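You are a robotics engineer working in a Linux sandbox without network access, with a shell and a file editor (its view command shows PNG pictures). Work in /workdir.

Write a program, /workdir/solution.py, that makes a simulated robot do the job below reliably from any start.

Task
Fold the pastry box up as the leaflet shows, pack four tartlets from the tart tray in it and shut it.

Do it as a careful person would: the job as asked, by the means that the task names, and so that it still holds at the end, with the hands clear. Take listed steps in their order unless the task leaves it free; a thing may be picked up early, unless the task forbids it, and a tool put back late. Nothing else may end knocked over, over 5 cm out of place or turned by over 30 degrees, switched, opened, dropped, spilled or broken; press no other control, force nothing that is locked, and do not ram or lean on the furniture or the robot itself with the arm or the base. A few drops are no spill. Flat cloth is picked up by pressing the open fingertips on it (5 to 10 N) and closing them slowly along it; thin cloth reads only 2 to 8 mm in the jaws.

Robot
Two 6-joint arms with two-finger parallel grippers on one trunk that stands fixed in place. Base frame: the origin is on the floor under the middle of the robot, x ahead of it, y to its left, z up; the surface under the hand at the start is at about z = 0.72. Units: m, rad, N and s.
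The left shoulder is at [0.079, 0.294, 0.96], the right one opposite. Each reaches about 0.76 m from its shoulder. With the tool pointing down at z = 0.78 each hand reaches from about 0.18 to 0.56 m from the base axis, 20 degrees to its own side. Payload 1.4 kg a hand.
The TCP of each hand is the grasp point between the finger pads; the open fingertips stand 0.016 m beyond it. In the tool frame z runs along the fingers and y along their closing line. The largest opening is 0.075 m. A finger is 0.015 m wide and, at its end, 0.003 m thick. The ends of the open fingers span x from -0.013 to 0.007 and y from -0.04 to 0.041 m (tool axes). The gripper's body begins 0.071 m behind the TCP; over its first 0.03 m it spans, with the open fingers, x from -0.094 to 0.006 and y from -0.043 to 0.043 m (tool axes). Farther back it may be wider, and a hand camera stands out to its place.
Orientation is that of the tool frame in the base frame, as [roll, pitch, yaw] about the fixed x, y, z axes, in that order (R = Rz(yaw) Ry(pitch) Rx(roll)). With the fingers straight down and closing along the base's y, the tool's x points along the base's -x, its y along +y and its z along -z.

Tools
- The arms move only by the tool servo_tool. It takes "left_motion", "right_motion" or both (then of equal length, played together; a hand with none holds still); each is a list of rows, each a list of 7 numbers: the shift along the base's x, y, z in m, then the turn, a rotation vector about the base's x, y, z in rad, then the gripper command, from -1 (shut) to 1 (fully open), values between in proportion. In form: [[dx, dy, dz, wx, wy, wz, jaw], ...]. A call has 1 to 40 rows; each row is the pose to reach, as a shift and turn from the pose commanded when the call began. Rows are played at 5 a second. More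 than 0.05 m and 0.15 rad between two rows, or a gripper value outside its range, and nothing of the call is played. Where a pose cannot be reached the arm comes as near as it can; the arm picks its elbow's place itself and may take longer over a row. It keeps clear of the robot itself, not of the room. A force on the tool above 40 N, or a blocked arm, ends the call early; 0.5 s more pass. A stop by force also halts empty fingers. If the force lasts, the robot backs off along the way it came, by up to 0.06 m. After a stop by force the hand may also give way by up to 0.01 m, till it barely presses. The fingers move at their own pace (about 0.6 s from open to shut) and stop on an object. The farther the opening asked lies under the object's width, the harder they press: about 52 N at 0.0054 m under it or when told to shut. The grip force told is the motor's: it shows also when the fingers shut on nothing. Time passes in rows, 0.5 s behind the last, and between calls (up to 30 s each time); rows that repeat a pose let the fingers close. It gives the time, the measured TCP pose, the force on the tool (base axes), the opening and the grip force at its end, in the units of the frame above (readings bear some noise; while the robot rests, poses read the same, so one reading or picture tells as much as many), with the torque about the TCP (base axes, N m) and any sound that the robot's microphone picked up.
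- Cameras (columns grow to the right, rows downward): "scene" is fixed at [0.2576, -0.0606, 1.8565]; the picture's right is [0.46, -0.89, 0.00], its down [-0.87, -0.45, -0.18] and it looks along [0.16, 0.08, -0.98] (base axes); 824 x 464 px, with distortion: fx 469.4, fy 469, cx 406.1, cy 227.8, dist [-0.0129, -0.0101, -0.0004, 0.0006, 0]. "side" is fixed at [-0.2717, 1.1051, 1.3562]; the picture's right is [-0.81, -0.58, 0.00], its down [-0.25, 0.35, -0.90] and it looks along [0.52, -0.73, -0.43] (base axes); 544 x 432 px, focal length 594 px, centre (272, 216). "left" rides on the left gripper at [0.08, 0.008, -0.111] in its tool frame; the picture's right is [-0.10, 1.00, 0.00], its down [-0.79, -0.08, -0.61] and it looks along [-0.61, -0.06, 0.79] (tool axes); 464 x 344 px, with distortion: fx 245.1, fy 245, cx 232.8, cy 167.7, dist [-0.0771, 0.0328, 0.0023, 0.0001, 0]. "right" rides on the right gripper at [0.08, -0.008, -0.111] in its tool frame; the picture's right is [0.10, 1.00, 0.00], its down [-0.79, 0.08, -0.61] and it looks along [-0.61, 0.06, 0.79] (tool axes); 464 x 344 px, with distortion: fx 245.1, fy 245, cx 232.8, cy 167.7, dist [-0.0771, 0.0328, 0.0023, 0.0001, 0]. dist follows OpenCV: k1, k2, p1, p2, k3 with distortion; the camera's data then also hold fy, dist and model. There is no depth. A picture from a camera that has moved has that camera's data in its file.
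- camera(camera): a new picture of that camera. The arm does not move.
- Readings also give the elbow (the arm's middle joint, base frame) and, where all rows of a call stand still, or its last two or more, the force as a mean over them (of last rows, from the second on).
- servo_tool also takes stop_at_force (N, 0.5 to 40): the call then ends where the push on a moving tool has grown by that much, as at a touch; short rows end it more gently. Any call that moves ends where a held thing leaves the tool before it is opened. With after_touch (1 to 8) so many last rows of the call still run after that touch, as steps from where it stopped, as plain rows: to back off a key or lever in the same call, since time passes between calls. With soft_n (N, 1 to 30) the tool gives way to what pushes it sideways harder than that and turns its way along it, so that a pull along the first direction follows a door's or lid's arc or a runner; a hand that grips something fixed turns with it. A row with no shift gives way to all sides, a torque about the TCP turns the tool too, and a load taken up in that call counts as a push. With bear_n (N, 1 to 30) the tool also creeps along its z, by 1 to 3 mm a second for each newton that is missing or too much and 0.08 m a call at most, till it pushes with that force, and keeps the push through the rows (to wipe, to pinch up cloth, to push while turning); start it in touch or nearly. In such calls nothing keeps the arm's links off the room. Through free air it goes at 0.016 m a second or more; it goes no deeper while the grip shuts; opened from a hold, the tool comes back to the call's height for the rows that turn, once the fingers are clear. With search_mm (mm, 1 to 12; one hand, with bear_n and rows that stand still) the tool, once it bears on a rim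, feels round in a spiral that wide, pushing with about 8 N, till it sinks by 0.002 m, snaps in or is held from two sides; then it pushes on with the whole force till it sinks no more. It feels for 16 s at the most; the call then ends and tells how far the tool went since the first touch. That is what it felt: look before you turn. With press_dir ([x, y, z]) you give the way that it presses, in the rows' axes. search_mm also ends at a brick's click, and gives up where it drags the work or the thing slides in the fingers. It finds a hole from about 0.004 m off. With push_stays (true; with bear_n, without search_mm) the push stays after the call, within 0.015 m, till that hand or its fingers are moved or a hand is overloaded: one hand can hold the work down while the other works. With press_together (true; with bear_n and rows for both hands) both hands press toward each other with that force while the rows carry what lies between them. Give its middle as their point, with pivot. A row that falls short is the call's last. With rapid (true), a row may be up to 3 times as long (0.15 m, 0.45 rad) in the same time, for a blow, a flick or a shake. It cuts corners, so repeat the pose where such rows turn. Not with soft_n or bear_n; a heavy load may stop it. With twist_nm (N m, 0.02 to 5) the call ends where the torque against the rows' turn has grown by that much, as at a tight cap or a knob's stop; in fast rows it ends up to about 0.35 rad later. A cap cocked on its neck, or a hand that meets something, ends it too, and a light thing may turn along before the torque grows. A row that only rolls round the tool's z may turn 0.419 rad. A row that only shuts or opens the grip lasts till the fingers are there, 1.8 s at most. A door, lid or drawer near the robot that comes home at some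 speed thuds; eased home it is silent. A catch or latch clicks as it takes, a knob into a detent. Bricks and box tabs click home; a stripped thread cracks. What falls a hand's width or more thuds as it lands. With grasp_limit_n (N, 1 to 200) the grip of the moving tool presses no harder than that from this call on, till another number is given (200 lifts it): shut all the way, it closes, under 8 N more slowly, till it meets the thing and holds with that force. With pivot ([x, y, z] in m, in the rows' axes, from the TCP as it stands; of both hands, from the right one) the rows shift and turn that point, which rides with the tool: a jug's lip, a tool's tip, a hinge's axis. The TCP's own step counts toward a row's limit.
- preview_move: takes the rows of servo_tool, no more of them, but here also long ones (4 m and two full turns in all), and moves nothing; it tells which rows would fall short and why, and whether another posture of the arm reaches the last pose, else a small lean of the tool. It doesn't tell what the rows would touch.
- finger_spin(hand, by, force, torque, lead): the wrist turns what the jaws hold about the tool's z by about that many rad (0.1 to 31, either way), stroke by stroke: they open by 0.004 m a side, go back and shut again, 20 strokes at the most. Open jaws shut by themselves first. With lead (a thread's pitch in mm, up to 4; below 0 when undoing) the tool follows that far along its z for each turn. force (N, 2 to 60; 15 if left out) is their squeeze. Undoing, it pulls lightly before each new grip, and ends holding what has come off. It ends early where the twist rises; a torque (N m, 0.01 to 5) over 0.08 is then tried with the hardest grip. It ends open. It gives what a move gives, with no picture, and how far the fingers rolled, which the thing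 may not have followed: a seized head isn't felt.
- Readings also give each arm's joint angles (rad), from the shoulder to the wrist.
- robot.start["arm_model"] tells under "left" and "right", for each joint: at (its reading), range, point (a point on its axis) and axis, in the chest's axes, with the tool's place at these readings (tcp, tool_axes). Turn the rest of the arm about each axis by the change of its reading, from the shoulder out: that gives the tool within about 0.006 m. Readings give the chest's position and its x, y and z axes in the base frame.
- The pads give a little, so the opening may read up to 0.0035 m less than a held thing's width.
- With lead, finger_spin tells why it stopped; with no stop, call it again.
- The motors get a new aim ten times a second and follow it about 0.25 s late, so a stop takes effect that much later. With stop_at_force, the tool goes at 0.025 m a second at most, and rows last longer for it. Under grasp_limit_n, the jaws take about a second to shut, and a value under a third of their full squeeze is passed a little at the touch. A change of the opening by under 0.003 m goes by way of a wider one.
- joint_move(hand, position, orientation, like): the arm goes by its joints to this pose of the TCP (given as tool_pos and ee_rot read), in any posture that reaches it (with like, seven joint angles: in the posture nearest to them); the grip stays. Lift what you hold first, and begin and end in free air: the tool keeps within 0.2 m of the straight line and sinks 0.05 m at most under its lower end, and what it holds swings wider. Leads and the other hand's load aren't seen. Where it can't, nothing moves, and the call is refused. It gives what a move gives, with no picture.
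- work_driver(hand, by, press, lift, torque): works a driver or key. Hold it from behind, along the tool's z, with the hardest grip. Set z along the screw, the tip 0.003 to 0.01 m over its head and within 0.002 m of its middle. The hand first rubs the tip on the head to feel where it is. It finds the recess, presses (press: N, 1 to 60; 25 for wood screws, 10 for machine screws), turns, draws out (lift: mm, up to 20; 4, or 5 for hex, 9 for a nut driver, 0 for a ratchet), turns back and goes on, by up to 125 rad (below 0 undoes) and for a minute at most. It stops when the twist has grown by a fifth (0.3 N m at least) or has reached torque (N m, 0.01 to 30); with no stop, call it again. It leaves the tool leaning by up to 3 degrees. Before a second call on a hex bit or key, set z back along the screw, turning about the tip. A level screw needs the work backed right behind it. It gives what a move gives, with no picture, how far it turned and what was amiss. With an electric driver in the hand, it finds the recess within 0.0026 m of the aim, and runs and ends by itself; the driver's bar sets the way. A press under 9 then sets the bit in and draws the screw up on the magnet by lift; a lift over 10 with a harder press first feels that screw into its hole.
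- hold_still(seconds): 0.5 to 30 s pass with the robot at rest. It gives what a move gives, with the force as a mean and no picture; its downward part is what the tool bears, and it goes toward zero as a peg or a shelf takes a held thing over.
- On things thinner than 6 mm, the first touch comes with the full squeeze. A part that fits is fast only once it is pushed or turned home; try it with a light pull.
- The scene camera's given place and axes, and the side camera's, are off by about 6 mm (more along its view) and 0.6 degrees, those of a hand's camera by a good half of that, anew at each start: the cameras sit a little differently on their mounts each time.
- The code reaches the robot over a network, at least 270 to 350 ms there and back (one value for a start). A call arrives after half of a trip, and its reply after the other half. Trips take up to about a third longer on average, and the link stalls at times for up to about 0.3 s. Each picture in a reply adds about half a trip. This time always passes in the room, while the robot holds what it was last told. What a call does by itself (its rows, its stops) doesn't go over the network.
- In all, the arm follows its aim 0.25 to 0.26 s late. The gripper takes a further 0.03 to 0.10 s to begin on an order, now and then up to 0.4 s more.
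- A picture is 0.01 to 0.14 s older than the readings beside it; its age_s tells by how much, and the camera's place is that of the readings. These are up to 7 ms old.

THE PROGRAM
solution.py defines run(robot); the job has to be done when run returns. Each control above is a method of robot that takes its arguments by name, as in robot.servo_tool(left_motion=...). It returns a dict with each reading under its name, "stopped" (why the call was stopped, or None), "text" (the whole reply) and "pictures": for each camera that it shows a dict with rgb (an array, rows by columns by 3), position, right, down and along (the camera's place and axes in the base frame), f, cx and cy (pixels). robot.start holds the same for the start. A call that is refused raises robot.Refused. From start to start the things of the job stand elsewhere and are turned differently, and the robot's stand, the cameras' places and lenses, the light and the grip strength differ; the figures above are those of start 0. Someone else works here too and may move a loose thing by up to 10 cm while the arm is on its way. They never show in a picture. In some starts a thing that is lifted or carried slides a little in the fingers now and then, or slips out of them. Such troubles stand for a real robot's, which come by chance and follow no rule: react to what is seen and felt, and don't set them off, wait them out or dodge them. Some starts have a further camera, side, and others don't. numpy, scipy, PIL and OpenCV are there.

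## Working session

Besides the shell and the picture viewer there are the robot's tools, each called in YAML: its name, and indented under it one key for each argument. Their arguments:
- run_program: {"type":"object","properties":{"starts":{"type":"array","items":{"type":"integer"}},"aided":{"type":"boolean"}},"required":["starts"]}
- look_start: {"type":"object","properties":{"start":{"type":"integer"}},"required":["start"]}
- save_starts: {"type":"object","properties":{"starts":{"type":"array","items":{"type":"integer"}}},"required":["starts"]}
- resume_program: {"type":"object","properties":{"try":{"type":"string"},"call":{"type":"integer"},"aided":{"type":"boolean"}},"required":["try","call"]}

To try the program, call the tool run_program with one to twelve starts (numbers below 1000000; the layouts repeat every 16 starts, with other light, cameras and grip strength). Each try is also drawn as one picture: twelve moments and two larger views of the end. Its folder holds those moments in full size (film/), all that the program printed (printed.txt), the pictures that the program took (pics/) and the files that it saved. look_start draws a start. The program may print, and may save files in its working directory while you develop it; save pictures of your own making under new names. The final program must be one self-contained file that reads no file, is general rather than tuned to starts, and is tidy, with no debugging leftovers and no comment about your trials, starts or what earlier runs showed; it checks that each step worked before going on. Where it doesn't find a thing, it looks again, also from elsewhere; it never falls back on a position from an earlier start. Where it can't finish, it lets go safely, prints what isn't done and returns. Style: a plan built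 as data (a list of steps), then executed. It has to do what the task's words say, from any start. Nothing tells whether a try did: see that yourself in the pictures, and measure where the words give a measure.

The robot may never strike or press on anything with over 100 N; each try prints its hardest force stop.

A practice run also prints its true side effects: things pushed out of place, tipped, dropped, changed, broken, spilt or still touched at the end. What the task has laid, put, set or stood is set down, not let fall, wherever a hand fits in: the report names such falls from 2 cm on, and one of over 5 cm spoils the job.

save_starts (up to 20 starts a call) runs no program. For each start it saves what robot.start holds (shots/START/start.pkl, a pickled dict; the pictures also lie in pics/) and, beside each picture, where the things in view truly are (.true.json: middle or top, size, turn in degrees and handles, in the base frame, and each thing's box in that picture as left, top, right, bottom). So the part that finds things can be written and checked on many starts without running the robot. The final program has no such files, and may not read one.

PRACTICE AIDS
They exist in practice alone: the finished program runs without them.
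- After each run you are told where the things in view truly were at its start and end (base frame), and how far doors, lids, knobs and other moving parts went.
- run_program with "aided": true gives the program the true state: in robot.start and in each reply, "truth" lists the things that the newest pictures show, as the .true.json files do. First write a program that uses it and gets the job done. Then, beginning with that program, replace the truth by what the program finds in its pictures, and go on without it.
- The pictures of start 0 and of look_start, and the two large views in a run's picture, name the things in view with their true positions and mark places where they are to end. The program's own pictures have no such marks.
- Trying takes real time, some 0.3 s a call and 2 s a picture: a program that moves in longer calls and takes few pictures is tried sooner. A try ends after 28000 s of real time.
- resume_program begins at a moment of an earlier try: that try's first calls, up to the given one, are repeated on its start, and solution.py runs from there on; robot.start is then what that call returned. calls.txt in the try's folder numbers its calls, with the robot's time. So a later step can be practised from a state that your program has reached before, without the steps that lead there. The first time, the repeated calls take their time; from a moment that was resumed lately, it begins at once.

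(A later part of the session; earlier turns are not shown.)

```bash
cd /workdir; cat core.py
```

```text
import copy
import itertools
from collections import namedtuple

import cv2
import numpy as np
from scipy.spatial.transform import Rotation

# Lengths are in mm and angles in degrees, except in the joint model and in the robot's calls.
TABLE = 720.0
CARD = 3.0
HANDS = ("left", "right")


class Failed(Exception):
    """A step could not be done."""


# ------------------------------------------------------------------ poses (4 x 4 matrices)

def shift(x=0.0, y=0.0, z=0.0):
    T = np.eye(4)
    T[:3, 3] = x, y, z
    return T


def turn(x=0.0, y=0.0, z=0.0):
    """The turn by a rotation vector."""
    T = np.eye(4)
    T[:3, :3] = cv2.Rodrigues(np.radians([x, y, z]).astype(float))[0]
    return T


def inverse(T):
    return np.linalg.inv(T)


def apply(T, points):
    return np.asarray(points, float) @ T[:3, :3].T + T[:3, 3]


def turn_between(A, B):
    """The rotation vector that takes A's axes to B's."""
    return np.degrees(Rotation.from_matrix(B[:3, :3] @ A[:3, :3].T).as_rotvec())


def between(A, B, part):
    T = turn(*part * turn_between(A, B)) @ A
    T[:3, 3] = A[:3, 3] + part * (B[:3, 3] - A[:3, 3])
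    return T


def unit(v):
    return v / (np.linalg.norm(v, axis=-1, keepdims=True) + 1e-12)


def sin(a):
    return np.sin(np.radians(a))


def cos(a):
    return np.cos(np.radians(a))


# ------------------------------------------------------------------ the arms

JOINT_LOW = np.degrees([-2.583, -1.536, 0.035, -1.536, 0.035, -2.059])
JOINT_HIGH = np.degrees([3.019, 2.059, 3.054, 1.536, 3.107, 2.059])
STIFFNESS = np.array([80, 80, 80, 10, 10, 10.0])  # N m / rad
FLANGE = np.array([44.0, 0.0, 166.3])
UPPER_ARM, FOREARM, WRIST = 264.0, 252.2, 74.0


def shoulder(hand):
    return np.array([60.0, 300.0 if hand == "left" else -300.0, 960.0])


def joints(hand, T):
    """The joint angles for a tool pose, and how far the arm is stretched."""
    w = apply(T, -FLANGE) - shoulder(hand)
    azimuth = np.degrees(np.arctan2(w[1], w[0]))
    Q = turn(z=-azimuth) @ T
    out = np.degrees(np.arctan2(Q[0, 2], -Q[2, 2]))
    side = np.degrees(np.arcsin(np.clip(Q[1, 2], -1, 1)))
    r, v = np.hypot(w[0], w[1]) - 20 - WRIST * sin(out), w[2] + WRIST * cos(out)
    stretch = np.hypot(r, v)
    bend = np.degrees(np.arccos(np.clip(
        (stretch ** 2 - UPPER_ARM ** 2 - FOREARM ** 2) / (2 * UPPER_ARM * FOREARM), -1, 1)))
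    lift = np.degrees(np.arctan2(r, v) - np.arctan2(FOREARM * sin(bend), UPPER_ARM + FOREARM * cos(bend)))
    elbow = bend + 13.76
    M = (turn(y=-out) @ turn(x=side) @ turn(y=180)).T[:3, :3] @ Q[:3, :3]
    roll = np.degrees(np.arctan2(M[1, 0], M[0, 0]))
    return np.array([azimuth, lift, elbow, 180 - lift - elbow - out, 90 + side, roll]), stretch


def links(hand, q):
    """The frames of the upper arm, forearm, wrist, hand and tool."""
    upper = shift(*shoulder(hand)) @ turn(z=q[0]) @ shift(20) @ turn(y=q[1])
    fore = upper @ shift(z=UPPER_ARM) @ turn(y=q[2] - 90)
    wrist = fore @ shift(245, 0, 60) @ turn(y=q[3] - 90)
    palm = wrist @ shift(z=-WRIST) @ turn(x=q[4] - 90)
    return upper, fore, wrist, palm, palm @ turn(y=180) @ turn(z=q[5]) @ shift(*FLANGE)


def margin(hand, T):
    """How far a pose lies within the arm's range: below 0 it is out of reach."""
    q, stretch = joints(hand, T)
    return min((q - JOINT_LOW).min() - 2, (JOINT_HIGH - q).min() - 2, (498 - stretch) / 2)


LIMBS = [  # link, two points on it, the radius at each
    (1, (30, 0, 50), (225, 0, 62), 45, 30),
    (2, (-7, 0, 4), (69, 0, -72), 48, 35),
    (4, (-44, 0, -130), (-44, 0, -175), 32, 32),
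    (4, (-15, 0, -101), (90, 0, -126), 8, 14),
    (4, (-86, -52, -76), (-86, 52, -76), 10, 10),
    (4, (-5, -50, -85), (-5, 50, -85), 8, 8),
    (4, (-5, -22, -10), (-40, -42, -55), 8, 8),
    (4, (-5, 22, -10), (-40, 42, -55), 8, 8),
]
RADII = np.concatenate([np.linspace(*limb[3:], 5) for limb in LIMBS])


def hull(hand, T):
    """The middles of balls that fill the forearm and the hand."""
    frames = [*links(hand, joints(hand, T)[0])[:4], T]
    return np.concatenate([apply(frames[link], np.linspace(a, b, 5)) for link, a, b, _, _ in LIMBS])


def trunk_gap(balls):
    return (np.linalg.norm(np.maximum(balls[:, ::2] - [164, 876], 0), axis=1) - RADII).min()


def arm_gap(balls, others):
    return (np.linalg.norm(balls[:, None] - others, axis=2) - RADII[:, None] - RADII).min()


def pushing(hand, T, force, point):
    """The pose to command so that the soft arm, standing at T, exerts a force at a point of the tool."""
    q = joints(hand, T)[0]
    tips = [apply(links(hand, q + dq)[-1], point) for dq in np.r_[[np.zeros(6)], 0.01 * np.eye(6)]]
    torque = (tips[1:] - tips[0]) / np.radians(0.01) / 1000 @ force
    return links(hand, q + np.degrees(torque / STIFFNESS))[-1] @ inverse(links(hand, q)[-1]) @ T


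def loads(hand, q):
    """The weight's torque on the shoulder, elbow and two wrist joints, each near 1 at its largest."""
    upper, fore, wrist, palm, tool = links(hand, q)
    mass = apply(tool, [-40, 0, -110])

    def lever(frame, axis, point):
        return np.cross(point - frame[:3, 3], [0, 0, -1]) @ frame[:3, axis]
    return np.array([(0.5 * lever(upper, 1, fore[:3, 3]) + 0.5 * lever(upper, 1, mass)) / 300,
                     (0.5 * lever(fore, 1, wrist[:3, 3]) + 0.5 * lever(fore, 1, mass)) / 250,
                     lever(wrist, 1, mass) / 100, lever(palm, 0, mass) / 50])


# ------------------------------------------------------------------ the blank
# Box frame: the origin is under the middle of the bottom, y points to the lid and z up.

def mirrored(outline):
    return [(-x, y) for x, y in outline][::-1]


def symmetric(half):
    return half + mirrored(half)


SIDE = [(81.5, -83), (118.5, -83), (118.5, 83), (81.5, 83)]
FRONT_EAR = [(84.5, -83), (84.5, -130), (106, -130), (117.5, -110), (117.5, -83)]
BACK_EAR = [(84.5, 83), (117.5, 83), (117.5, 107), (106, 127), (84.5, 127)]
WING = [(76.5, 128), (88, 135), (105, 160), (105, 268), (76.5, 279)]
PANELS = {  # name: parent, a point of the crease, its axis, outline
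    "base": (None, None, None, symmetric([(81.5, -86.5), (81.5, 86.5)])),
    "RS": ("base", (81.5, 0), (0, -1), SIDE),
    "LS": ("base", (-81.5, 0), (0, 1), mirrored(SIDE)),
    "RFE": ("RS", (0, -83), (-1, 0), FRONT_EAR),
    "LFE": ("LS", (0, -83), (-1, 0), mirrored(FRONT_EAR)),
    "RBE": ("RS", (0, 83), (1, 0), BACK_EAR),
    "LBE": ("LS", (0, 83), (1, 0), mirrored(BACK_EAR)),
    "FW": ("base", (0, -86.5), (-1, 0), symmetric([(82, -123.5), (82, -86.5)])),
    "WT": ("FW", (0, -123.5), (-1, 0), symmetric([(78, -130.5), (78, -123.5)])),
    "IW": ("WT", (0, -130.5), (-1, 0), symmetric([(77, -166), (78, -130.5)])),
    "BW": ("base", (0, 86.5), (1, 0), symmetric([(81, 86.5), (81, 123.5)])),
    "LID": ("BW", (0, 123.5), (1, 0), symmetric([(76.5, 123.5), (76.5, 286)])),
    "RW": ("LID", (76.5, 0), (0, -1), WING),
    "LW": ("LID", (-76.5, 0), (0, 1), mirrored(WING)),
    "TUCK": ("LID", (0, 286), (1, 0), symmetric([(72, 286), (60, 315)])),
}
NAMES = list(PANELS)
CREASES = NAMES[1:]
OUTLINES = [np.array(PANELS[name][3], float) for name in NAMES]


def panel_frames(angles):
    """For each panel, the pose that takes its points from the flat blank to the folded one."""
    frames = [np.eye(4)]
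    for name, angle in zip(CREASES, angles):
        parent, point, axis, _ = PANELS[name]
        frames.append(frames[NAMES.index(parent)] @ shift(*point, CARD / 2) @ turn(*angle * np.array(axis))
                      @ shift(-point[0], -point[1], -CARD / 2))
    return np.array(frames)


def on_panels(frames, panel, points):
    return np.einsum("nij,nj->ni", frames[panel, :3, :3], points) + frames[panel, :3, 3]


def rim_samples():
    rows = []
    for k, outline in enumerate(OUTLINES):
        for a, b in zip(outline, np.roll(outline, -1, 0)):
            count = max(1, int(np.linalg.norm(b - a) / 4))
            rows += [[k, *(a + (b - a) * (i + 0.5) / count), 0, *unit(b - a), 0] for i in range(count)]
    rows = np.array(rows)
    return rows[:, 0].astype(int), rows[:, 1:4], rows[:, 4:7]


RIM_PANEL, RIM_POINT, RIM_ALONG = rim_samples()
RIM_OUT = np.cross(RIM_ALONG, [0, 0, 1])
FACE_POINT = 0.7 * RIM_POINT + 0.3 * np.array([[*o.mean(0), 0] for o in OUTLINES])[RIM_PANEL]


def beyond(outline, points):
    """How far points lie outside a convex outline: below 0 they are within it."""
    out = unit(np.roll(outline, -1, 0) - outline)[:, ::-1] * [1, -1]
    return (points[..., :2] @ out.T - (outline * out).sum(1)).max(-1)


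def card_gap(frames, points, names=NAMES):
    """About how far each point is from the nearest of some panels."""
    gaps = []
    for k in map(NAMES.index, names):
        local = apply(inverse(frames[k]), points)
        gaps.append(np.maximum(beyond(OUTLINES[k], local), abs(local[:, 2] - CARD / 2) - CARD / 2))
    return np.min(gaps, 0)


def first_hit(frames, eye, rays):
    """The distance at which each ray meets the card, and the panel that it meets (-1: none)."""
    nearest, which = np.full(len(rays), np.inf), np.full(len(rays), -1)
    for k, outline in enumerate(OUTLINES):
        e, v = apply(inverse(frames[k]), eye), rays @ frames[k, :3, :3]
        sides = np.roll(outline, -1, 0) - outline
        for z in (0, CARD):
            s = (z - e[2]) / np.where(abs(v[:, 2]) < 1e-9, 1e-9, v[:, 2])
            q = (e[:2] + s[:, None] * v[:, :2])[:, None] - outline
            hit = (q[..., 1] * sides[:, 0] >= q[..., 0] * sides[:, 1]).all(1) & (s > 0) & (s < nearest)
            nearest[hit], which[hit] = s[hit], k
    return nearest, which


# ------------------------------------------------------------------ pictures

class View:
    """A picture with its camera's data, and the tool's read pose if a hand carries the camera."""

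    def __init__(self, camera, picture, tool=None):
        self.camera, self.tool, self.rgb = camera, tool, picture["rgb"]
        self.size = np.array(self.rgb.shape[1::-1])
        self.focal = np.array([picture["f"], picture.get("fy", picture["f"])])
        self.centre = np.array([picture["cx"], picture["cy"]])
        self.dist = np.array(picture.get("dist", np.zeros(5)), float)
        self.pose = shift(*1000 * np.array(picture["position"]))
        u, _, vt = np.linalg.svd(np.array([picture["right"], picture["down"], picture["along"]]).T)
        self.pose[:3, :3] = u @ vt
        self.smooth = cv2.GaussianBlur(self.rgb.astype(np.float32), (0, 0), 0.7)
        log = np.log(self.smooth + 4)
        self.red, self.yellow = log[..., 0] - log[..., 1], log[..., 1] - log[..., 2]

    def pixels(self, points):
        """Where points, given in the camera's axes, show in the picture."""
        x, y = np.moveaxis(points[..., :2] / np.maximum(points[..., 2:], 1), -1, 0)
        k1, k2, p1, p2, k3 = self.dist
        r = np.minimum(x * x + y * y, 2.0)
        g = 1 + k1 * r + k2 * r ** 2 + k3 * r ** 3
        return np.stack([x * g + 2 * p1 * x * y + p2 * (r + 2 * x * x),
                         y * g + 2 * p2 * x * y + p1 * (r + 2 * y * y)], -1) * self.focal + self.centre

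    def shows(self, points, border=4):
        uv = self.pixels(points)
        return (uv > border).all(-1) & (uv < self.size - 1 - border).all(-1) & (points[..., 2] > 20)


def sample(image, uv):
    uv = uv.astype(np.float32)
    return cv2.remap(image, uv[..., 0], uv[..., 1], cv2.INTER_LINEAR, borderValue=0)


def card_map(view, frames):
    """+1 on card, -1 on the background, 0 where a dark hand hides it; frames are in the camera's axes."""
    points = on_panels(frames, RIM_PANEL, FACE_POINT)
    u, v = view.pixels(points[view.shows(points)]).round().astype(int).T
    red, warm, green = view.red, view.red + view.yellow, view.smooth[..., 1]
    seed = (warm[v, u] > 0.25) & (red[v, u] > 0.04) & (green[v, u] > 20)
    if seed.sum() < 10:
        return np.zeros_like(red)
    red0, warm0, green0 = (np.median(m[v[seed], u[seed]]) for m in (red, warm, green))
    card = np.clip(np.minimum.reduce([(red - red0 + 0.09) / 0.05, (warm - warm0 + 0.24) / 0.12,
                                      (red0 + 0.25 - red) / 0.07]), -1, 1)
    dark = np.clip((0.72 * green0 - green) / (0.12 * green0), 0, 1)
    return np.where(card < 0, card * (1 - dark), card).astype(np.float32)


def silhouette(view, frames):
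    """The card's outline against the background: panels, points on them, pixels and outward normals."""
    eye = np.array([inverse(F)[:3, 3] for F in frames])[RIM_PANEL]
    points = RIM_POINT.copy()
    points[:, 2] = np.where((((eye - points) * RIM_OUT).sum(1) > 0) == (eye[:, 2] > CARD / 2), 0, CARD)
    X = on_panels(frames, RIM_PANEL, points)
    along, out = (on_panels(frames, RIM_PANEL, points + d) - X for d in (RIM_ALONG, RIM_OUT))
    side = unit(np.cross(X, along))
    side *= np.sign((side * out).sum(1))[:, None]
    uv = view.pixels(X)
    normal = unit(view.pixels(X + 0.1 * along) - uv)[:, ::-1] * [1, -1]
    normal *= np.sign(((view.pixels(X + 0.1 * side) - uv) * normal).sum(1))[:, None]
    keep = np.flatnonzero(view.shows(X))
    for gap in (1.5, 4):
        keep = keep[first_hit(frames, np.zeros(3), unit(X[keep]) + side[keep] * gap / view.focal[0])[1] < 0]
    return RIM_PANEL[keep], points[keep], uv[keep], normal[keep]


def find_edges(card, uv, normal, reach):
    """The step from card to background along each normal: its pixel, whether found, whether in view."""
    steps = np.arange(-reach - 4, reach + 4.1, 0.5)
    profile = sample(card, uv[:, None] + steps[:, None] * normal[:, None])
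    total = np.c_[np.zeros(len(uv)), np.cumsum(profile, 1)]
    j = np.arange(8, len(steps) - 8)
    inner, outer = (total[:, j] - total[:, j - 8]) / 8, (total[:, j + 9] - total[:, j + 1]) / 8
    best = np.arange(len(uv)), (inner - outer - 0.3 * (steps[j] / reach) ** 2).argmax(1)
    return (uv + steps[j][best[1]][:, None] * normal, (inner[best] > 0.3) & (outer[best] < -0.3),
            abs(profile).mean(1) > 0.6)


def coarse_shift(view, card, frames, reach=80):
    """The shift in the picture that best lays the model over the card map."""
    step = 4
    u, v = np.meshgrid(*(np.arange(-reach, n + reach, step) for n in view.size))
    rays = np.c_[(np.c_[u.ravel(), v.ravel()] - view.centre) / view.focal, np.ones(u.size)]
    inside = (first_hit(frames, np.zeros(3), rays)[1] >= 0).reshape(u.shape).astype(np.float32)
    model = 2 * inside - cv2.dilate(inside, np.ones((15, 15)))
    score = cv2.matchTemplate(model, np.ascontiguousarray(card[::step, ::step]), cv2.TM_CCORR)
    return reach - step * np.array(cv2.minMaxLoc(score)[3])


def find_fingertip(view, uv, half=16, zoom=4):
    """The pixel of a dark fingertip near uv, or None if it doesn't stand out."""
    u, v = np.round(uv).astype(int)
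    grey = cv2.GaussianBlur(view.rgb[v - half:v + half, u - half:u + half].astype(np.float32).mean(2), (0, 0), 0.5)
    grey = cv2.resize(grey, None, fx=zoom, fy=zoom, interpolation=cv2.INTER_CUBIC)
    dark, light = np.percentile(grey[-6 * zoom:], 10), np.percentile(grey[:half * zoom], 40)
    if light <= 1.6 * dark or np.percentile(grey[:4 * zoom], 3) < (dark + light) / 2:
        return None
    labels = cv2.connectedComponents((grey < (dark + light) / 2).astype(np.uint8))[1]
    y, x = np.nonzero(labels == np.bincount(labels[-1], minlength=2)[1:].argmax() + 1)
    top = y < y.min() + 2.5 * zoom
    return (np.array([x[top].mean(), y[top].mean()]) + 0.5) / zoom - 0.5 + [u - half, v - half]


def from_above(view, eye, height, step):
    """A grid over the bench at a height, the pixels where it shows, and whether it shows."""
    grid = np.stack(np.meshgrid(np.arange(100, 850, step), np.arange(-650, 700, step), indexing="ij"), -1)
    points = apply(inverse(eye), np.dstack([grid, np.full(grid.shape[:2], TABLE + height)]))
    return grid, view.pixels(points), view.shows(points, 1)


def find_tartlets(view, eye, step=1.5):
    """The middles of the round red fillings that lie in a yellow crust."""
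    grid, uv, shown = from_above(view, eye, 20, step)
    red = ((sample(view.red, uv) > 0.75) & shown).astype(np.uint8)
    crust = sample(view.yellow, uv) - np.median(view.yellow) > 0.3
    found = []
    for blob in cv2.findContours(cv2.morphologyEx(red, cv2.MORPH_CLOSE, np.ones((3, 3))), cv2.RETR_EXTERNAL, cv2.CHAIN_APPROX_NONE)[0]:
        (v, u), radius = cv2.minEnclosingCircle(blob)
        if 15 < radius * step < 28:
            middle = grid[0, 0] + step * np.array([u, v])
            off = np.linalg.norm(grid - middle, axis=2)
            print(middle, "r %.1f" % (radius * step), red[off < 8].mean(), red[off < radius * step].mean(), crust[abs(off - radius * step - 2) < 2].mean())  # DEV
            if red[off < 8].mean() > 0.5 and red[off < radius * step].mean() > 0.6 and crust[abs(off - radius * step - 2) < 2].mean() > 0.25:
                found.append(middle)
    return found


# ------------------------------------------------------------------ what is known

class Belief:
    """A Kalman filter over the errors of arms and cameras, the box's pose and its creases' angles."""

    PARTS = {  # name: mean, standard deviation
        **{hand + " joints": ([0] * 6, [2, 1.5, 2, 2.5, 2, 2.5]) for hand in HANDS},
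        **{hand + " sag": ([0.9, 1.5, 0.5, 0.3], [0.8, 0.8, 0.6, 0.5]) for hand in HANDS},
        **{hand: ([0] * 6, [2.5] * 3 + [0.35] * 3) for hand in HANDS},
        "scene": ([0] * 6, [6, 6, 9] + [0.6] * 3),
        "play": ([0] * 6, [0.15, 0.1, 0.1, 0.2, 0.3, 0.3]),
        "box": ([0] * 3, [8, 8, 3]),
        **{name: ([0], [0.2]) for name in CREASES},
    }

    def __init__(self):
        ends = np.cumsum([len(mean) for mean, _ in self.PARTS.values()])
        self.at = {name: np.arange(end - len(part[0]), end) for (name, part), end in zip(self.PARTS.items(), ends)}
        self.x = np.concatenate([mean for mean, _ in self.PARTS.values()]).astype(float)
        self.cov = np.diag(np.concatenate([spread for _, spread in self.PARTS.values()]) ** 2)

    def __getitem__(self, name):
        return self.x[self.at[name]].squeeze()[()]

    def spread(self, name):
        return np.sqrt(np.diag(self.cov)[self.at[name]]).squeeze()[()]

    def expect(self, name, value, spread):
        """Replace what is known of a part."""
        i = self.at[name]
        self.x[i], self.cov[i], self.cov[:, i] = value, 0, 0
        self.cov[i, i] = np.square(spread)

    def loosen(self, name, spread):
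        self.cov[self.at[name], self.at[name]] += np.square(spread)

    def box(self):
        x, y, yaw = self["box"]
        return shift(x, y, TABLE) @ turn(z=yaw)

    def panels(self):
        return self.box() @ panel_frames(self.x[-len(CREASES):])

    def true(self, hand, read):
        """Where a tool truly is that reads this pose."""
        q = joints(hand, read)[0]
        error = self[hand + " joints"] + self["play"] + np.r_[0, self[hand + " sag"] * loads(hand, q), 0]
        return links(hand, q + error)[-1] @ inverse(links(hand, q)[-1]) @ read

    def read(self, hand, true):
        """What a tool reads that truly is at this pose."""
        read = true
        for _ in range(4):
            read = read @ inverse(self.true(hand, read)) @ true
        return read

    def mount(self, view):
        """The camera's pose on its tool or, for a fixed one, in the room."""
        error = self[view.camera]
        pose = view.pose if view.tool is None else inverse(view.tool) @ view.pose
        return pose @ shift(*error[:3]) @ turn(*error[3:])

    def eye(self, view):
        return self.mount(view) if view.tool is None else self.true(view.camera, view.tool) @ self.mount(view)

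    def correct(self, prior, names, residuals, noise, scale):
        """One step of an iterated, robust update from the prior state; returns the covariance after it."""
        index = np.concatenate([self.at[name] for name in names])
        e, slopes = residuals(), []
        for i in index:
            self.x[i] += 0.01
            slopes.append((residuals() - e) / 0.01)
            self.x[i] -= 0.01
        J = np.array(slopes).T
        weighted = J.T / (1 + (e / scale) ** 2) ** 2 / noise ** 2
        gain = self.cov[:, index] @ np.linalg.inv(np.eye(len(index)) + weighted @ J @ self.cov[np.ix_(index, index)])
        self.x = prior - gain @ weighted @ (e - J @ (self.x - prior)[index])
        return self.cov - gain @ weighted @ J @ self.cov[index]

    def see_fingers(self, view, opening):
        """Learn from the fingertips in a hand's picture how its camera sits."""
        tips = np.array([[5, side * (opening / 2 + 2.4), 16] for side in (-1, 1)])

        def pixels():
            return view.pixels(apply(inverse(self.mount(view)), tips))
        found = [find_fingertip(view, uv) for uv in pixels()]
        if any(uv is None for uv in found):
            return False
        prior = self.x.copy()
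        for _ in range(2):
            cov = self.correct(prior, [view.camera], lambda: (pixels() - found).ravel(), 1.2, 15)
        self.cov = cov
        return True

    def see_box(self, view, wide=False):
        """Fit the card's outline to a picture. Returns the share of it that fits; a poor fit is dropped."""
        prior, names = self.x.copy(), [view.camera, "box"] + CREASES
        if view.tool is not None:
            names += [view.camera + " joints", view.camera + " sag", "play"]

        def frames():
            return inverse(self.eye(view)) @ self.panels()
        card, share = card_map(view, frames()), 0.0
        if wide:
            panel, points, uv, _ = silhouette(view, frames())
            aim = uv + coarse_shift(view, card, frames())
            for _ in range(2 if len(uv) else 0):
                self.correct(prior, names, lambda: (view.pixels(on_panels(frames(), panel, points)) - aim).ravel(), 30, 99)
        for reach in (30, 20, 20, 12, 8, 5, 3) if wide else (20, 12, 8, 5, 3):
            panel, points, uv, normal = silhouette(view, frames())
            if len(uv) < 15:
                break
            edge, found, in_view = find_edges(card, uv, normal, reach)
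            if found.sum() < 15:
                break

            def residuals():
                return ((view.pixels(on_panels(frames(), panel, points)) - edge) * normal).sum(1)[found]
            for _ in range(2):
                cov = self.correct(prior, names, residuals, max(2.0, 0.4 * reach), max(1.2, 0.3 * reach))
        else:
            share = (abs(residuals()) < 1.5).sum() / max((in_view | found).sum(), 25)
        self.debug = dict(play=self["play"].copy(), n=len(uv), found=int(found.sum()) if len(uv) >= 15 else 0, eye=self.eye(view))
        if share < 0.5:
            self.x = prior
        else:
            self.cov = cov
            self.expect("play", *self.PARTS["play"])
            if view.tool is not None:
                self.loosen(view.camera + " joints", 0.06)
        return share


# ------------------------------------------------------------------ driving the robot

def finger(side, opening, x=0.0):
    """The end of a finger's inner face in the tool frame; side is the sign of its y."""
    return np.array([x, side * opening / 2, 16.0])


def finger_points(side, opening):
    """Points on a finger's faces in the tool frame, from its end up."""
    return np.array([(x, side * (opening / 2 + y), 16 - h) for h in np.arange(0, 70, 2.0)
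                     for y in (0, 3 + 0.36 * h) for x in np.linspace(6, -9 - 0.75 * h, 4)])


def tool(at, heading, roll=0.0, pitch=0.0, point=finger(0, 0)):
    """The tool pose that puts one of its points at a place.

    The camera's side faces the heading; the top leans by roll to the tool's +y and by pitch to the camera's side.
    """
    return shift(*at) @ turn(z=heading) @ turn(x=roll) @ turn(y=pitch) @ turn(x=180) @ shift(*-point)


# A leg of a path ends at a pose, with an opening (None: as before) and a force exerted at a tool point.
Leg = namedtuple("Leg", "pose jaw push point", defaults=(None, (0, 0, 0), (0, 0, 16)))


class Cell:
    """The robot and what is known of the room. Poses are true ones, in the box frame."""

    def __init__(self, robot):
        self.robot, self.reply, self.belief = robot, robot.start, Belief()
        self.aim = {hand: self.reading(hand) for hand in HANDS}
        self.mounts = {hand: inverse(self.aim[hand]) @ View(hand, robot.start["pictures"][hand]).pose
                       for hand in HANDS if hand in robot.start["pictures"]}
        self.trim = {hand: np.zeros(6) for hand in HANDS}
        self.goal = {hand: None for hand in HANDS}
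        self.jaw = {hand: min(75.0, self.opening(hand)) for hand in HANDS}

    def reading(self, hand):
        T = shift(*1000 * np.array(self.reply[hand + "_tool_pos"]))
        T[:3, :3] = Rotation.from_euler("xyz", self.reply[hand + "_ee_rot"]).as_matrix()
        return T

    def opening(self, hand):
        return 1000 * self.reply[hand + "_gripper_width"]

    def force(self, hand):
        return np.array(self.reply[hand + "_contact_force"]) @ self.belief.box()[:3, :3]

    def pose(self, hand):
        return inverse(self.belief.box()) @ self.belief.true(hand, self.reading(hand))

    def command(self, hand, leg):
        box = self.belief.box()
        read = pushing(hand, self.belief.read(hand, box @ leg.pose), box[:3, :3] @ leg.push, leg.point)
        T = turn(*self.trim[hand][3:]) @ read
        T[:3, 3] = read[:3, 3] + self.trim[hand][:3]
        return T

    def move(self, speed=150, **paths):
        """Play the hands' paths together, leg by leg. Returns whether they ran to their ends."""
        options = {key: paths.pop(key) for key in list(paths) if key not in HANDS}
        rows = {hand: [] for hand in paths}
        last = {hand: (self.aim[hand], self.jaw[hand]) for hand in paths}
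        for i in range(max(map(len, paths.values()))):
            ends = {}
            for hand, path in paths.items():
                leg = path[min(i, len(path) - 1)]
                leg = self.goal[hand] = Leg(*leg) if isinstance(leg, tuple) else Leg(leg)
                ends[hand] = self.command(hand, leg), last[hand][1] if leg.jaw is None else leg.jaw
            count = 1 + int(max(max(np.linalg.norm((ends[h][0] - last[h][0])[:3, 3]) * 5 / speed,
                                    np.linalg.norm(turn_between(last[h][0], ends[h][0])) / min(8, 2 + speed / 12))
                                for h in paths))
            for hand in paths:
                (A, a), (B, b) = last[hand], ends[hand]
                rows[hand] += [(between(A, B, k / count), a + (b - a) * k / count) for k in range(1, count + 1)]
            last = ends
        for first in range(0, len(rows[hand]), 40):
            if not self.play({hand: rows[hand][first:first + 40] for hand in rows}, options):
                return False
        return True

    def play(self, rows, options):
        motions = {hand + "_motion": [[*map(float, (T - self.aim[hand])[:3, 3] / 1000),
                                       *map(float, np.radians(turn_between(self.aim[hand], T))),
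                                       float(np.clip(jaw / 37.5 - 1, -1, 1))] for T, jaw in rows[hand]]
                   for hand in rows}
        self.reply = self.robot.servo_tool(**motions, **options)
        done = not self.reply["stopped"] and "out of reach" not in self.reply["text"]
        for hand in rows:
            self.aim[hand], self.jaw[hand] = rows[hand][-1]
        for hand in () if done else HANDS if self.reply["stopped"] else rows:
            self.aim[hand], self.trim[hand] = self.reading(hand), np.zeros(6)
        return done

    def lag(self, hand):
        """How far the tool falls short of its goal: shift and turn in the room's axes."""
        want, has = self.belief.read(hand, self.belief.box() @ self.goal[hand].pose), self.reading(hand)
        return np.r_[(want - has)[:3, 3], turn_between(has, want)]

    def settle(self, *hands, within=1.2, limit=12):
        """Trim the commands of hands in free air till they are at their goals."""
        for _ in range(3):
            off = [h for h in hands if np.linalg.norm(self.lag(h)[:3]) > within or np.linalg.norm(self.lag(h)[3:]) > 1.5]
            if not off:
                return
            for hand in off:
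                self.trim[hand] = np.clip(self.trim[hand] + self.lag(hand), -limit, limit)
            self.move(**{hand: [self.goal[hand]] for hand in off})

    def view(self, camera):
        """A new picture; it is taken again if the hand was still on its way."""
        for again in (True, False):
            self.reply = {**self.reply, **self.robot.camera(camera=camera)}
            view = View(camera, self.reply["pictures"][camera])
            if camera in HANDS:
                view.tool = view.pose @ inverse(self.mounts[camera])
                self.drift = np.linalg.norm((view.tool - self.reading(camera))[:3, 3])  # DEV
            if view.tool is None or not again or np.linalg.norm((view.tool - self.reading(camera))[:3, 3]) < 4:
                return view
            self.reply = self.robot.hold_still(seconds=0.5)
```

```bash
cd /workdir; sed -n 1,330p steps.py
```

```text
from core import *
from dev import dbg, aid, f0  # DEV


# ------------------------------------------------------------------ the job

KEPT, KEPT_HELD = 0.5, 0.57  # the share of a bend that a crease keeps: at once, and after some seconds
PARKS = {"left": tool([250, 520, 940], 205), "right": tool([280, -330, 930], 180)}
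SHUT_FINGERS = np.r_[finger_points(1, 0), finger_points(-1, 0)]


def kept(peak):
    """The angle to which a crease springs back after it was held at a peak."""
    return 0.66 * max(0, peak - 17)


def other(hand):
    return HANDS[hand == "left"]


def about(point, x=0.0, y=0.0, z=0.0):
    return shift(*point) @ turn(x, y, z) @ shift(*-np.array(point))


def as_leg(leg):
    return Leg(*leg) if isinstance(leg, tuple) else Leg(leg)


def grip(frames, panel, point, back, flip):
    """The tool pose that holds a panel with its fingertips at a point; back is the way from there to the wrist."""
    T = shift(*point, CARD / 2)
    T[:3, 1], T[:3, 2] = (0, 0, flip), (-cos(back), -sin(back), 0)
    T[:3, 0] = np.cross(T[:3, 1], T[:3, 2])
    return frames[NAMES.index(panel)] @ T @ shift(*-finger(0, 0))


def touch(frames, panel, pose, points, gap=0.0):
    """A tool pose, moved out till some of its points just touch a panel's outer face, and then by a gap."""
    k = NAMES.index(panel)
    out, up = -frames[k, :3, 2], -pose[:3, 2]
    out = unit(out - min(0, out @ up) * up)
    steps = np.arange(-15, 60, 0.5)
    local = apply(inverse(frames[k]), apply(pose, points) + steps[:, None, None] * out)
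    within = ((beyond(OUTLINES[k], local) < 0) & (local[..., 2] > 0)).any(1)
    return shift(*(steps[within].max(initial=-15) + gap) * out) @ pose


class Job(Cell):
    """The steps of the job."""

    holder = None

    def move(self, speed=150, **paths):
        """A stop makes both arms go slack, so a hand that holds the box down presses again after one."""
        done = super().move(speed, **paths)
        if not done and self.holder and self.holder not in paths:
            super().move(80, **{self.holder: [self.goal[self.holder]]})
        return done

    def frames(self, **angles):
        return panel_frames([angles.get(name, self.belief[name]) for name in CREASES])

    def holder_gap(self, hand, pose):
        """How far a hand at a pose in the room is from the other one, if that is holding the box."""
        if self.holder != other(hand):
            return np.inf
        return arm_gap(hull(hand, pose), hull(self.holder, self.belief.true(self.holder, self.reading(self.holder))))

    def slack(self, hand, path, least=-np.inf):
        """The least margin along a path: to the ends of the arm's range, the trunk, the table and the other hand."""
        margins = []
        for leg in map(as_leg, path):
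            pose, aim = self.belief.box() @ leg.pose, self.command(hand, leg)
            margins += [margin(hand, self.belief.read(hand, pose)), margin(hand, aim), trunk_gap(hull(hand, aim)) / 2,
                        ((hull(hand, pose)[:, 2] - RADII)[:-10].min() - TABLE - 6) / 2, self.holder_gap(hand, pose) / 2 - 5]
            if min(margins) < least:
                break
        return min(margins)

    def choose(self, path, options, enough=6, gap=None, place=None):
        """The first option (a hand and more arguments of path) that is well in reach, else the best one.

        With a place, the path begins where the box is, and is run after the box was carried there.
        """
        most, best, now = -np.inf, None, self.belief
        then = copy.deepcopy(now)
        if place is not None:
            then.expect("box", place, 1)
        for option in options:
            self.belief = then
            slack = self.slack(option[0], path(*option[1:]), most)
            if gap and slack > most:
                slack = min(slack, gap(*option) / 2)
            self.belief = now
            if place is not None and slack > most:
                slack = min(slack, self.slack(option[0], path(*option[1:])[:1]))
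            if slack > most:
                most, best = slack, option
            if most >= enough:
                break
        print("choose", *(x if isinstance(x, str) else round(float(x)) for x in best), f"slack {most:.0f}")  # DEV
        return best

    def travel(self, hand, pose, jaw=None, over=80.0, alone=True):
        """Go to a pose through the air, by the joints, with the fingertips above a height on the way."""
        box = self.belief.box()
        if alone and not self.holder and abs(self.reading(other(hand))[1, 3] - PARKS[other(hand)][1, 3]) > 30:
            self.park(other(hand))

        def raised(T):
            return shift(z=max(0, over - apply(T, [finger(side, self.jaw[hand]) for side in (1, -1)])[:, 2].min())) @ T

        def in_range(T):
            return np.clip(joints(hand, self.belief.read(hand, box @ T))[0], JOINT_LOW + [4, 4, 25, 4, 4, 4], JOINT_HIGH - 4)

        def posed(q):
            return inverse(box) @ self.belief.true(hand, links(hand, q)[-1])

        def clear(q):
            q = in_range(raised(posed(q)))
            for _ in range(20):
                if self.holder_gap(hand, box @ posed(q)) < 20:
                    q[0] += 2 if hand == "left" else -2
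            return posed(q)
        for _ in range(3):
            q0, q1 = (in_range(raised(T)) for T in (self.pose(hand), pose))
            way = [clear(q0 + part * (q1 - q0)) for part in np.linspace(0, 1, 2 + int(abs(q1 - q0).max() / 20))]
            self.trim[hand] *= 0
            self.move(220, **{hand: [*way[:-1], (way[-1], jaw), pose]}, grasp_limit_n=200)
            if np.linalg.norm(self.lag(hand)[:3]) < 20 and np.linalg.norm(self.lag(hand)[3:]) < 8:
                return
            dbg(self, f"short {f0(self.lag(hand))} q {f0(joints(hand, self.reading(hand))[0])} want {f0(q1)}", hand)  # DEV
            self.aim[hand] = self.reading(hand)
        raise Failed(f"the {hand} hand did not get to its place")

    def park(self, hand):
        self.travel(hand, inverse(self.belief.box()) @ PARKS[hand], 75, alone=False)

    def inspect(self, hand, **guesses):
        """Look at the box from where a hand is. Creases that may have moved come with guesses of their angles."""
        self.belief.loosen("box", [2, 2, 1] if self.holder else [10, 10, 3])
        view, fits = self.view(hand), []
        guesses = aid(self, view, guesses)  # DEV
        for wide in (False, True):
            for angles in itertools.product(*guesses.values()):
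                belief = copy.deepcopy(self.belief)
                for name, angle in zip(guesses, angles):
                    belief.expect(name, angle, 15)
                fits.append((belief.see_box(view, wide), belief))
            share, belief = max(fits, key=lambda fit: fit[0])
            if share > 0.7:
                break
        if share >= 0.5:
            self.belief = belief
        dbg(self, f"see {share:.2f} d{self.drift:.1f} " + " ".join(f"{n} {self.belief[n]:.0f}~{self.belief.spread(n):.0f}" for n in guesses), view=view)  # DEV
        return share >= 0.5

    def calibrate(self, hand):
        """Look at the flat blank from several sides, to learn how an arm and its camera are off."""
        side, seen = 1 if hand == "left" else -1, []
        for k, (offset, turned) in enumerate([((0, 0, 150), 0), ((0, 60, 100), -55), ((0, -40, 90), 50), ((-20, 40, 50), -10)]):
            at = self.belief.box()[:3, :3].T @ (np.array(offset) * [1, side, 1])

            def path(lean, nearer):
                bearing = self.bearing(hand, at)
                return [self.leaning(hand, at + nearer * np.array([cos(bearing), sin(bearing), 0]), bearing + side * turned, lean)]
            _, *how = self.choose(path, [(hand, lean, nearer) for nearer in (0, 40, -40, 80) for lean in (0, 10, 20, 30)])
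            self.travel(hand, path(*how)[0], 75, over=50)
            view = self.view(hand)
            seen.append(any(seen) or self.belief.see_fingers(view, self.opening(hand)))
            share = self.belief.see_box(view, wide=k < 2)
            dbg(self, f"cal {share:.2f} {seen[-1]}", hand, view=view)  # DEV

    def place_blank(self, place):
        for _ in range(4):
            off = self.belief["box"] - place
            if np.hypot(*off[:2]) < 20 and abs(off[2]) < 7:
                return
            self.drag(shift(*place[:2], TABLE) @ turn(z=place[2]))

    def drag(self, goal):
        """Slide the flat blank to a place with two fingertips pressed on its bottom."""
        def path(lean):
            start = self.leaning(hand, [0, 0, 2], 180 - self.belief["box"][2] / 2 - np.degrees(np.arctan2(goal[1, 0], goal[0, 0])) / 2, lean)
            end = inverse(self.belief.box()) @ goal
            along = unit(end[:3, 3])
            return [shift(z=12) @ start, start, (start, None, (0, 0, -7))] + [
                (between(np.eye(4), end, part) @ start, None, (0, 0, -7) + 3 * along) for part in (0.1, 0.5, 1)]
        hand = "left"
        _, lean = self.choose(path, [(hand, lean) for lean in (0, 10, 20, 30)])
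        self.travel(hand, shift(z=50) @ path(lean)[0], 70)
        self.inspect(hand)
        self.move(60, **{hand: path(lean)})
        dbg(self, "dragged", hand)  # DEV
        moved = self.pose(hand) @ inverse(path(lean)[1])
        self.move(100, **{hand: [self.pose(hand), shift(z=70) @ self.pose(hand)]})
        self.carried(moved)
        self.inspect(hand)

    def carried(self, moved):
        """The box has been moved by this much."""
        box = self.belief.box() @ moved
        yaw = self.belief["box"][2] + np.degrees(np.arctan2(moved[1, 0], moved[0, 0]))
        self.belief.expect("box", [*box[:2, 3], yaw], [15, 15, 8])

    def carry(self, hand, place):
        """Take the box, which a hand is clamping, to a place on the table."""
        self.belief.expect("box", place, [6, 6, 4])
        self.move(90, **{hand: [self.goal[hand]] * 2})

    def clearance(self, hand, pose, frames, names=NAMES):
        """How far the forearm and the hand's body are from the card."""
        box = self.belief.box()
        return (card_gap(box @ frames, hull(hand, box @ pose)[:-10], names) - RADII[:-10]).min()

    def bearing(self, hand, at):
        """The direction from a point of the box to a hand's shoulder."""
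        way = apply(inverse(self.belief.box()), shoulder(hand))[:2] - np.array(at[:2])
        return np.degrees(np.arctan2(way[1], way[0]))

    def leaning(self, hand, at, heading, lean, aside=0.0):
        """A tool pose whose top leans toward its own shoulder, or by an angle aside of it."""
        way = self.bearing(hand, at) + aside
        return shift(*at) @ turn(-lean * sin(way), lean * cos(way)) @ tool([0, 0, 0], heading)

    def hinge(self, name, along=0.0):
        """A frame under a crease, on its parent: x points out over the flat flap, and y along the crease."""
        parent, point, axis, _ = PANELS[name]
        at = np.array(point) + along * np.abs(axis)
        return self.frames()[NAMES.index(parent)] @ shift(*at) @ turn(z=np.degrees(np.arctan2(axis[0], -axis[1])))

    def survey(self, hand, at, **guesses):
        """Look at the box from above a point of it."""
        def path(lean, height):
            return [self.leaning(hand, [*at, height], self.bearing(hand, at), lean)]
        _, *how = self.choose(path, [(hand, lean, 85) for lean in (0, 10, 20, 30, 40, -10)])
        self.travel(hand, path(*how)[0], 75, over=55)
        return self.inspect(hand, **guesses)

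    def pinch_up(self, ear, speed=60, squeeze=16, top=48):
        """Raise a flat ear a little: one finger pins its crease, the other takes its end, and the hand rolls in."""
        length = np.ptp(np.array(PANELS[ear][3])[:, 1])

        def leg(x, z, lean, jaw, press, heading, pitch):
            inner = finger(-1 if heading == 90 else 1, jaw, -1.5)
            pose = shift(x, 0, z) @ turn(y=-lean) @ tool([0, 0, 0], heading, 0, pitch, inner)
            return Leg(self.hinge(ear, 104 * np.sign(PANELS[ear][3][0][0])) @ pose, jaw, (0, 0, -press), inner)
        hand, *how = self.choose(
            lambda *how: [leg(0, 55, -3, 62, 0, *how), leg(0, 0, -3, 62, 20, *how), leg(2, 0, 48, 44, 12, *how)],
            [(hand, heading, pitch) for pitch in (0, 10, -10, 20, -20) for hand in HANDS for heading in (90, 270)])
        jaw = length + 10
        self.travel(hand, leg(-2, 55, -3, jaw, 0, *how).pose, jaw, over=50)
        self.inspect(hand)
        self.move(**{hand: [leg(-2, 12, -3, jaw, 0, *how)]})
        self.settle(hand)
        self.move(45, **{hand: [leg(-2, 3, -3, jaw, 0, *how), leg(-2, -1, -3, jaw, 20, *how)]})
        self.move(40, **{hand: [leg(0, -1, -3, length, 20, *how)._replace(jaw=0)] * 5}, grasp_limit_n=squeeze)
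        dbg(self, "closed", hand)  # DEV
        self.move(speed, **{hand: [leg(-2, -1, lean, length, np.interp(lean, [25, 45], [20, 12]), *how)._replace(jaw=0) for lean in np.linspace(-3, top, 4)[1:]]})
        dbg(self, "rolled", hand)  # DEV
        self.move(200, **{hand: [leg(-3, 3, top, self.opening(hand) + 6, 0, *how), leg(-8, 8, top, 70, 0, *how)]}, grasp_limit_n=200)
        self.move(120, **{hand: [leg(-30, 35, 38, 75, 0, *how), leg(-30, 60, 0, 75, 0, *how)]})
        self.inspect(hand, **{ear: (0, 25)})

    def lever_up(self, side, ear, place, then):
        """Hold a side by its half-raised ear, take the blank to a place, and turn the side up against the table."""
        s, e = np.sign(PANELS[ear][3][1])

        def held(angle, flip, skew):
            frames = self.frames(**{ear: 58, side: angle})
            return grip(frames, ear, (s * 100, e * 106), e * (90 - s * skew), flip) @ shift(-3, 0, 4)

        def stroke(start, sweep, *how):
            return [held(angle, *how) for angle in np.linspace(start, start + sweep, 6)]

        def options(start, hands, flips):
            return [(hand, start, sweep, flip, start + skew) for sweep in (74, 66, 58, 50, 42, 34) if start + sweep < 108
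                    for skew in (15, 5, 25, 10, 20, 0, -10, -20) for hand in hands for flip in flips]
        hand, angle, sweep, flip, skew = self.choose(stroke, options(self.belief[side], HANDS, (1, -1)), 2, place=place)
        near = held(angle, flip, skew)
        self.travel(hand, shift(0, e * 20, 35) @ near, 40, over=45)
        self.inspect(hand)
        self.settle(hand)
        self.move(60, **{hand: [shift(0, e * 20, -3) @ near, (shift(0, e * 6, -3) @ near, 14), (near, 0), near]})
        dbg(self, "clamped", hand)  # DEV
        if self.holds(hand):
            self.carry(hand, place)
        for strokes in range(1, 5):
            if not self.holds(hand):
                break
            self.move(90, **{hand: stroke(angle, sweep, flip, skew)[1:]})
            self.wait(2)
            dbg(self, "turned", hand)  # DEV
            angle = 0.53 * (angle + sweep)
            back = held(angle, flip, skew)
            self.move(100, **{hand: [back]})
            if angle > 46 or strokes == 4:
                if self.holds(hand):
                    self.carry(hand, then)
                break
            _, _, sweep, _, skew = self.choose(stroke, options(angle, [hand], [flip]), 2)
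            again = held(angle, flip, skew)
            self.move(100, **{hand: [(back, 9), back, again, again, (again, 0), again]})
            dbg(self, "again", hand)  # DEV
        back = self.goal[hand].pose
        self.move(100, **{hand: [(back, 20), back, back @ shift(z=-45)]})
        self.survey(hand, (s * 70, e * 50), **{side: (angle,), ear: (30,)})

    def holds(self, hand):
        """Whether a hand that was told to shut has card between its fingers."""
        return self.opening(hand) > 0.8

    def bend(self, name, peaks, firsts, depth, seconds, place=None):
        """Clamp a raised flap at some depth from its crease, turn it to a peak and hold it there to take a set."""
        _, point, axis, _ = PANELS[name]
        out, start = np.degrees(np.arctan2(axis[0], -axis[1])), self.belief[name]

        def held(angle, flip, pitch, along):
            at = point + depth * np.array([cos(out), sin(out)]) + along * np.array(axis)
            return grip(self.frames(**{name: angle}), name, at, out + pitch, flip) @ shift(-2)

        def path(peak, first, *how):
            near = held(first, *how)
            wide = near @ shift(y=-how[0] * 18 * sin(first - start))
            return [(wide @ shift(z=-45), 46), (wide, 46), (near, 0), near] + [
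                held(angle, *how) for angle in np.linspace(first, peak, 5)[1:]]
        hand, peak, *how = self.choose(path, [
            (hand, peak, max(start, first), flip, pitch, along) for peak in peaks for first in firsts
            for pitch in (0, 15, -15, 30, -30, 45, -45) for along in (0, -40, 40) for hand in HANDS for flip in (1, -1)], 2)
        self.travel(hand, path(peak, *how)[0][0], 46, over=50)
```

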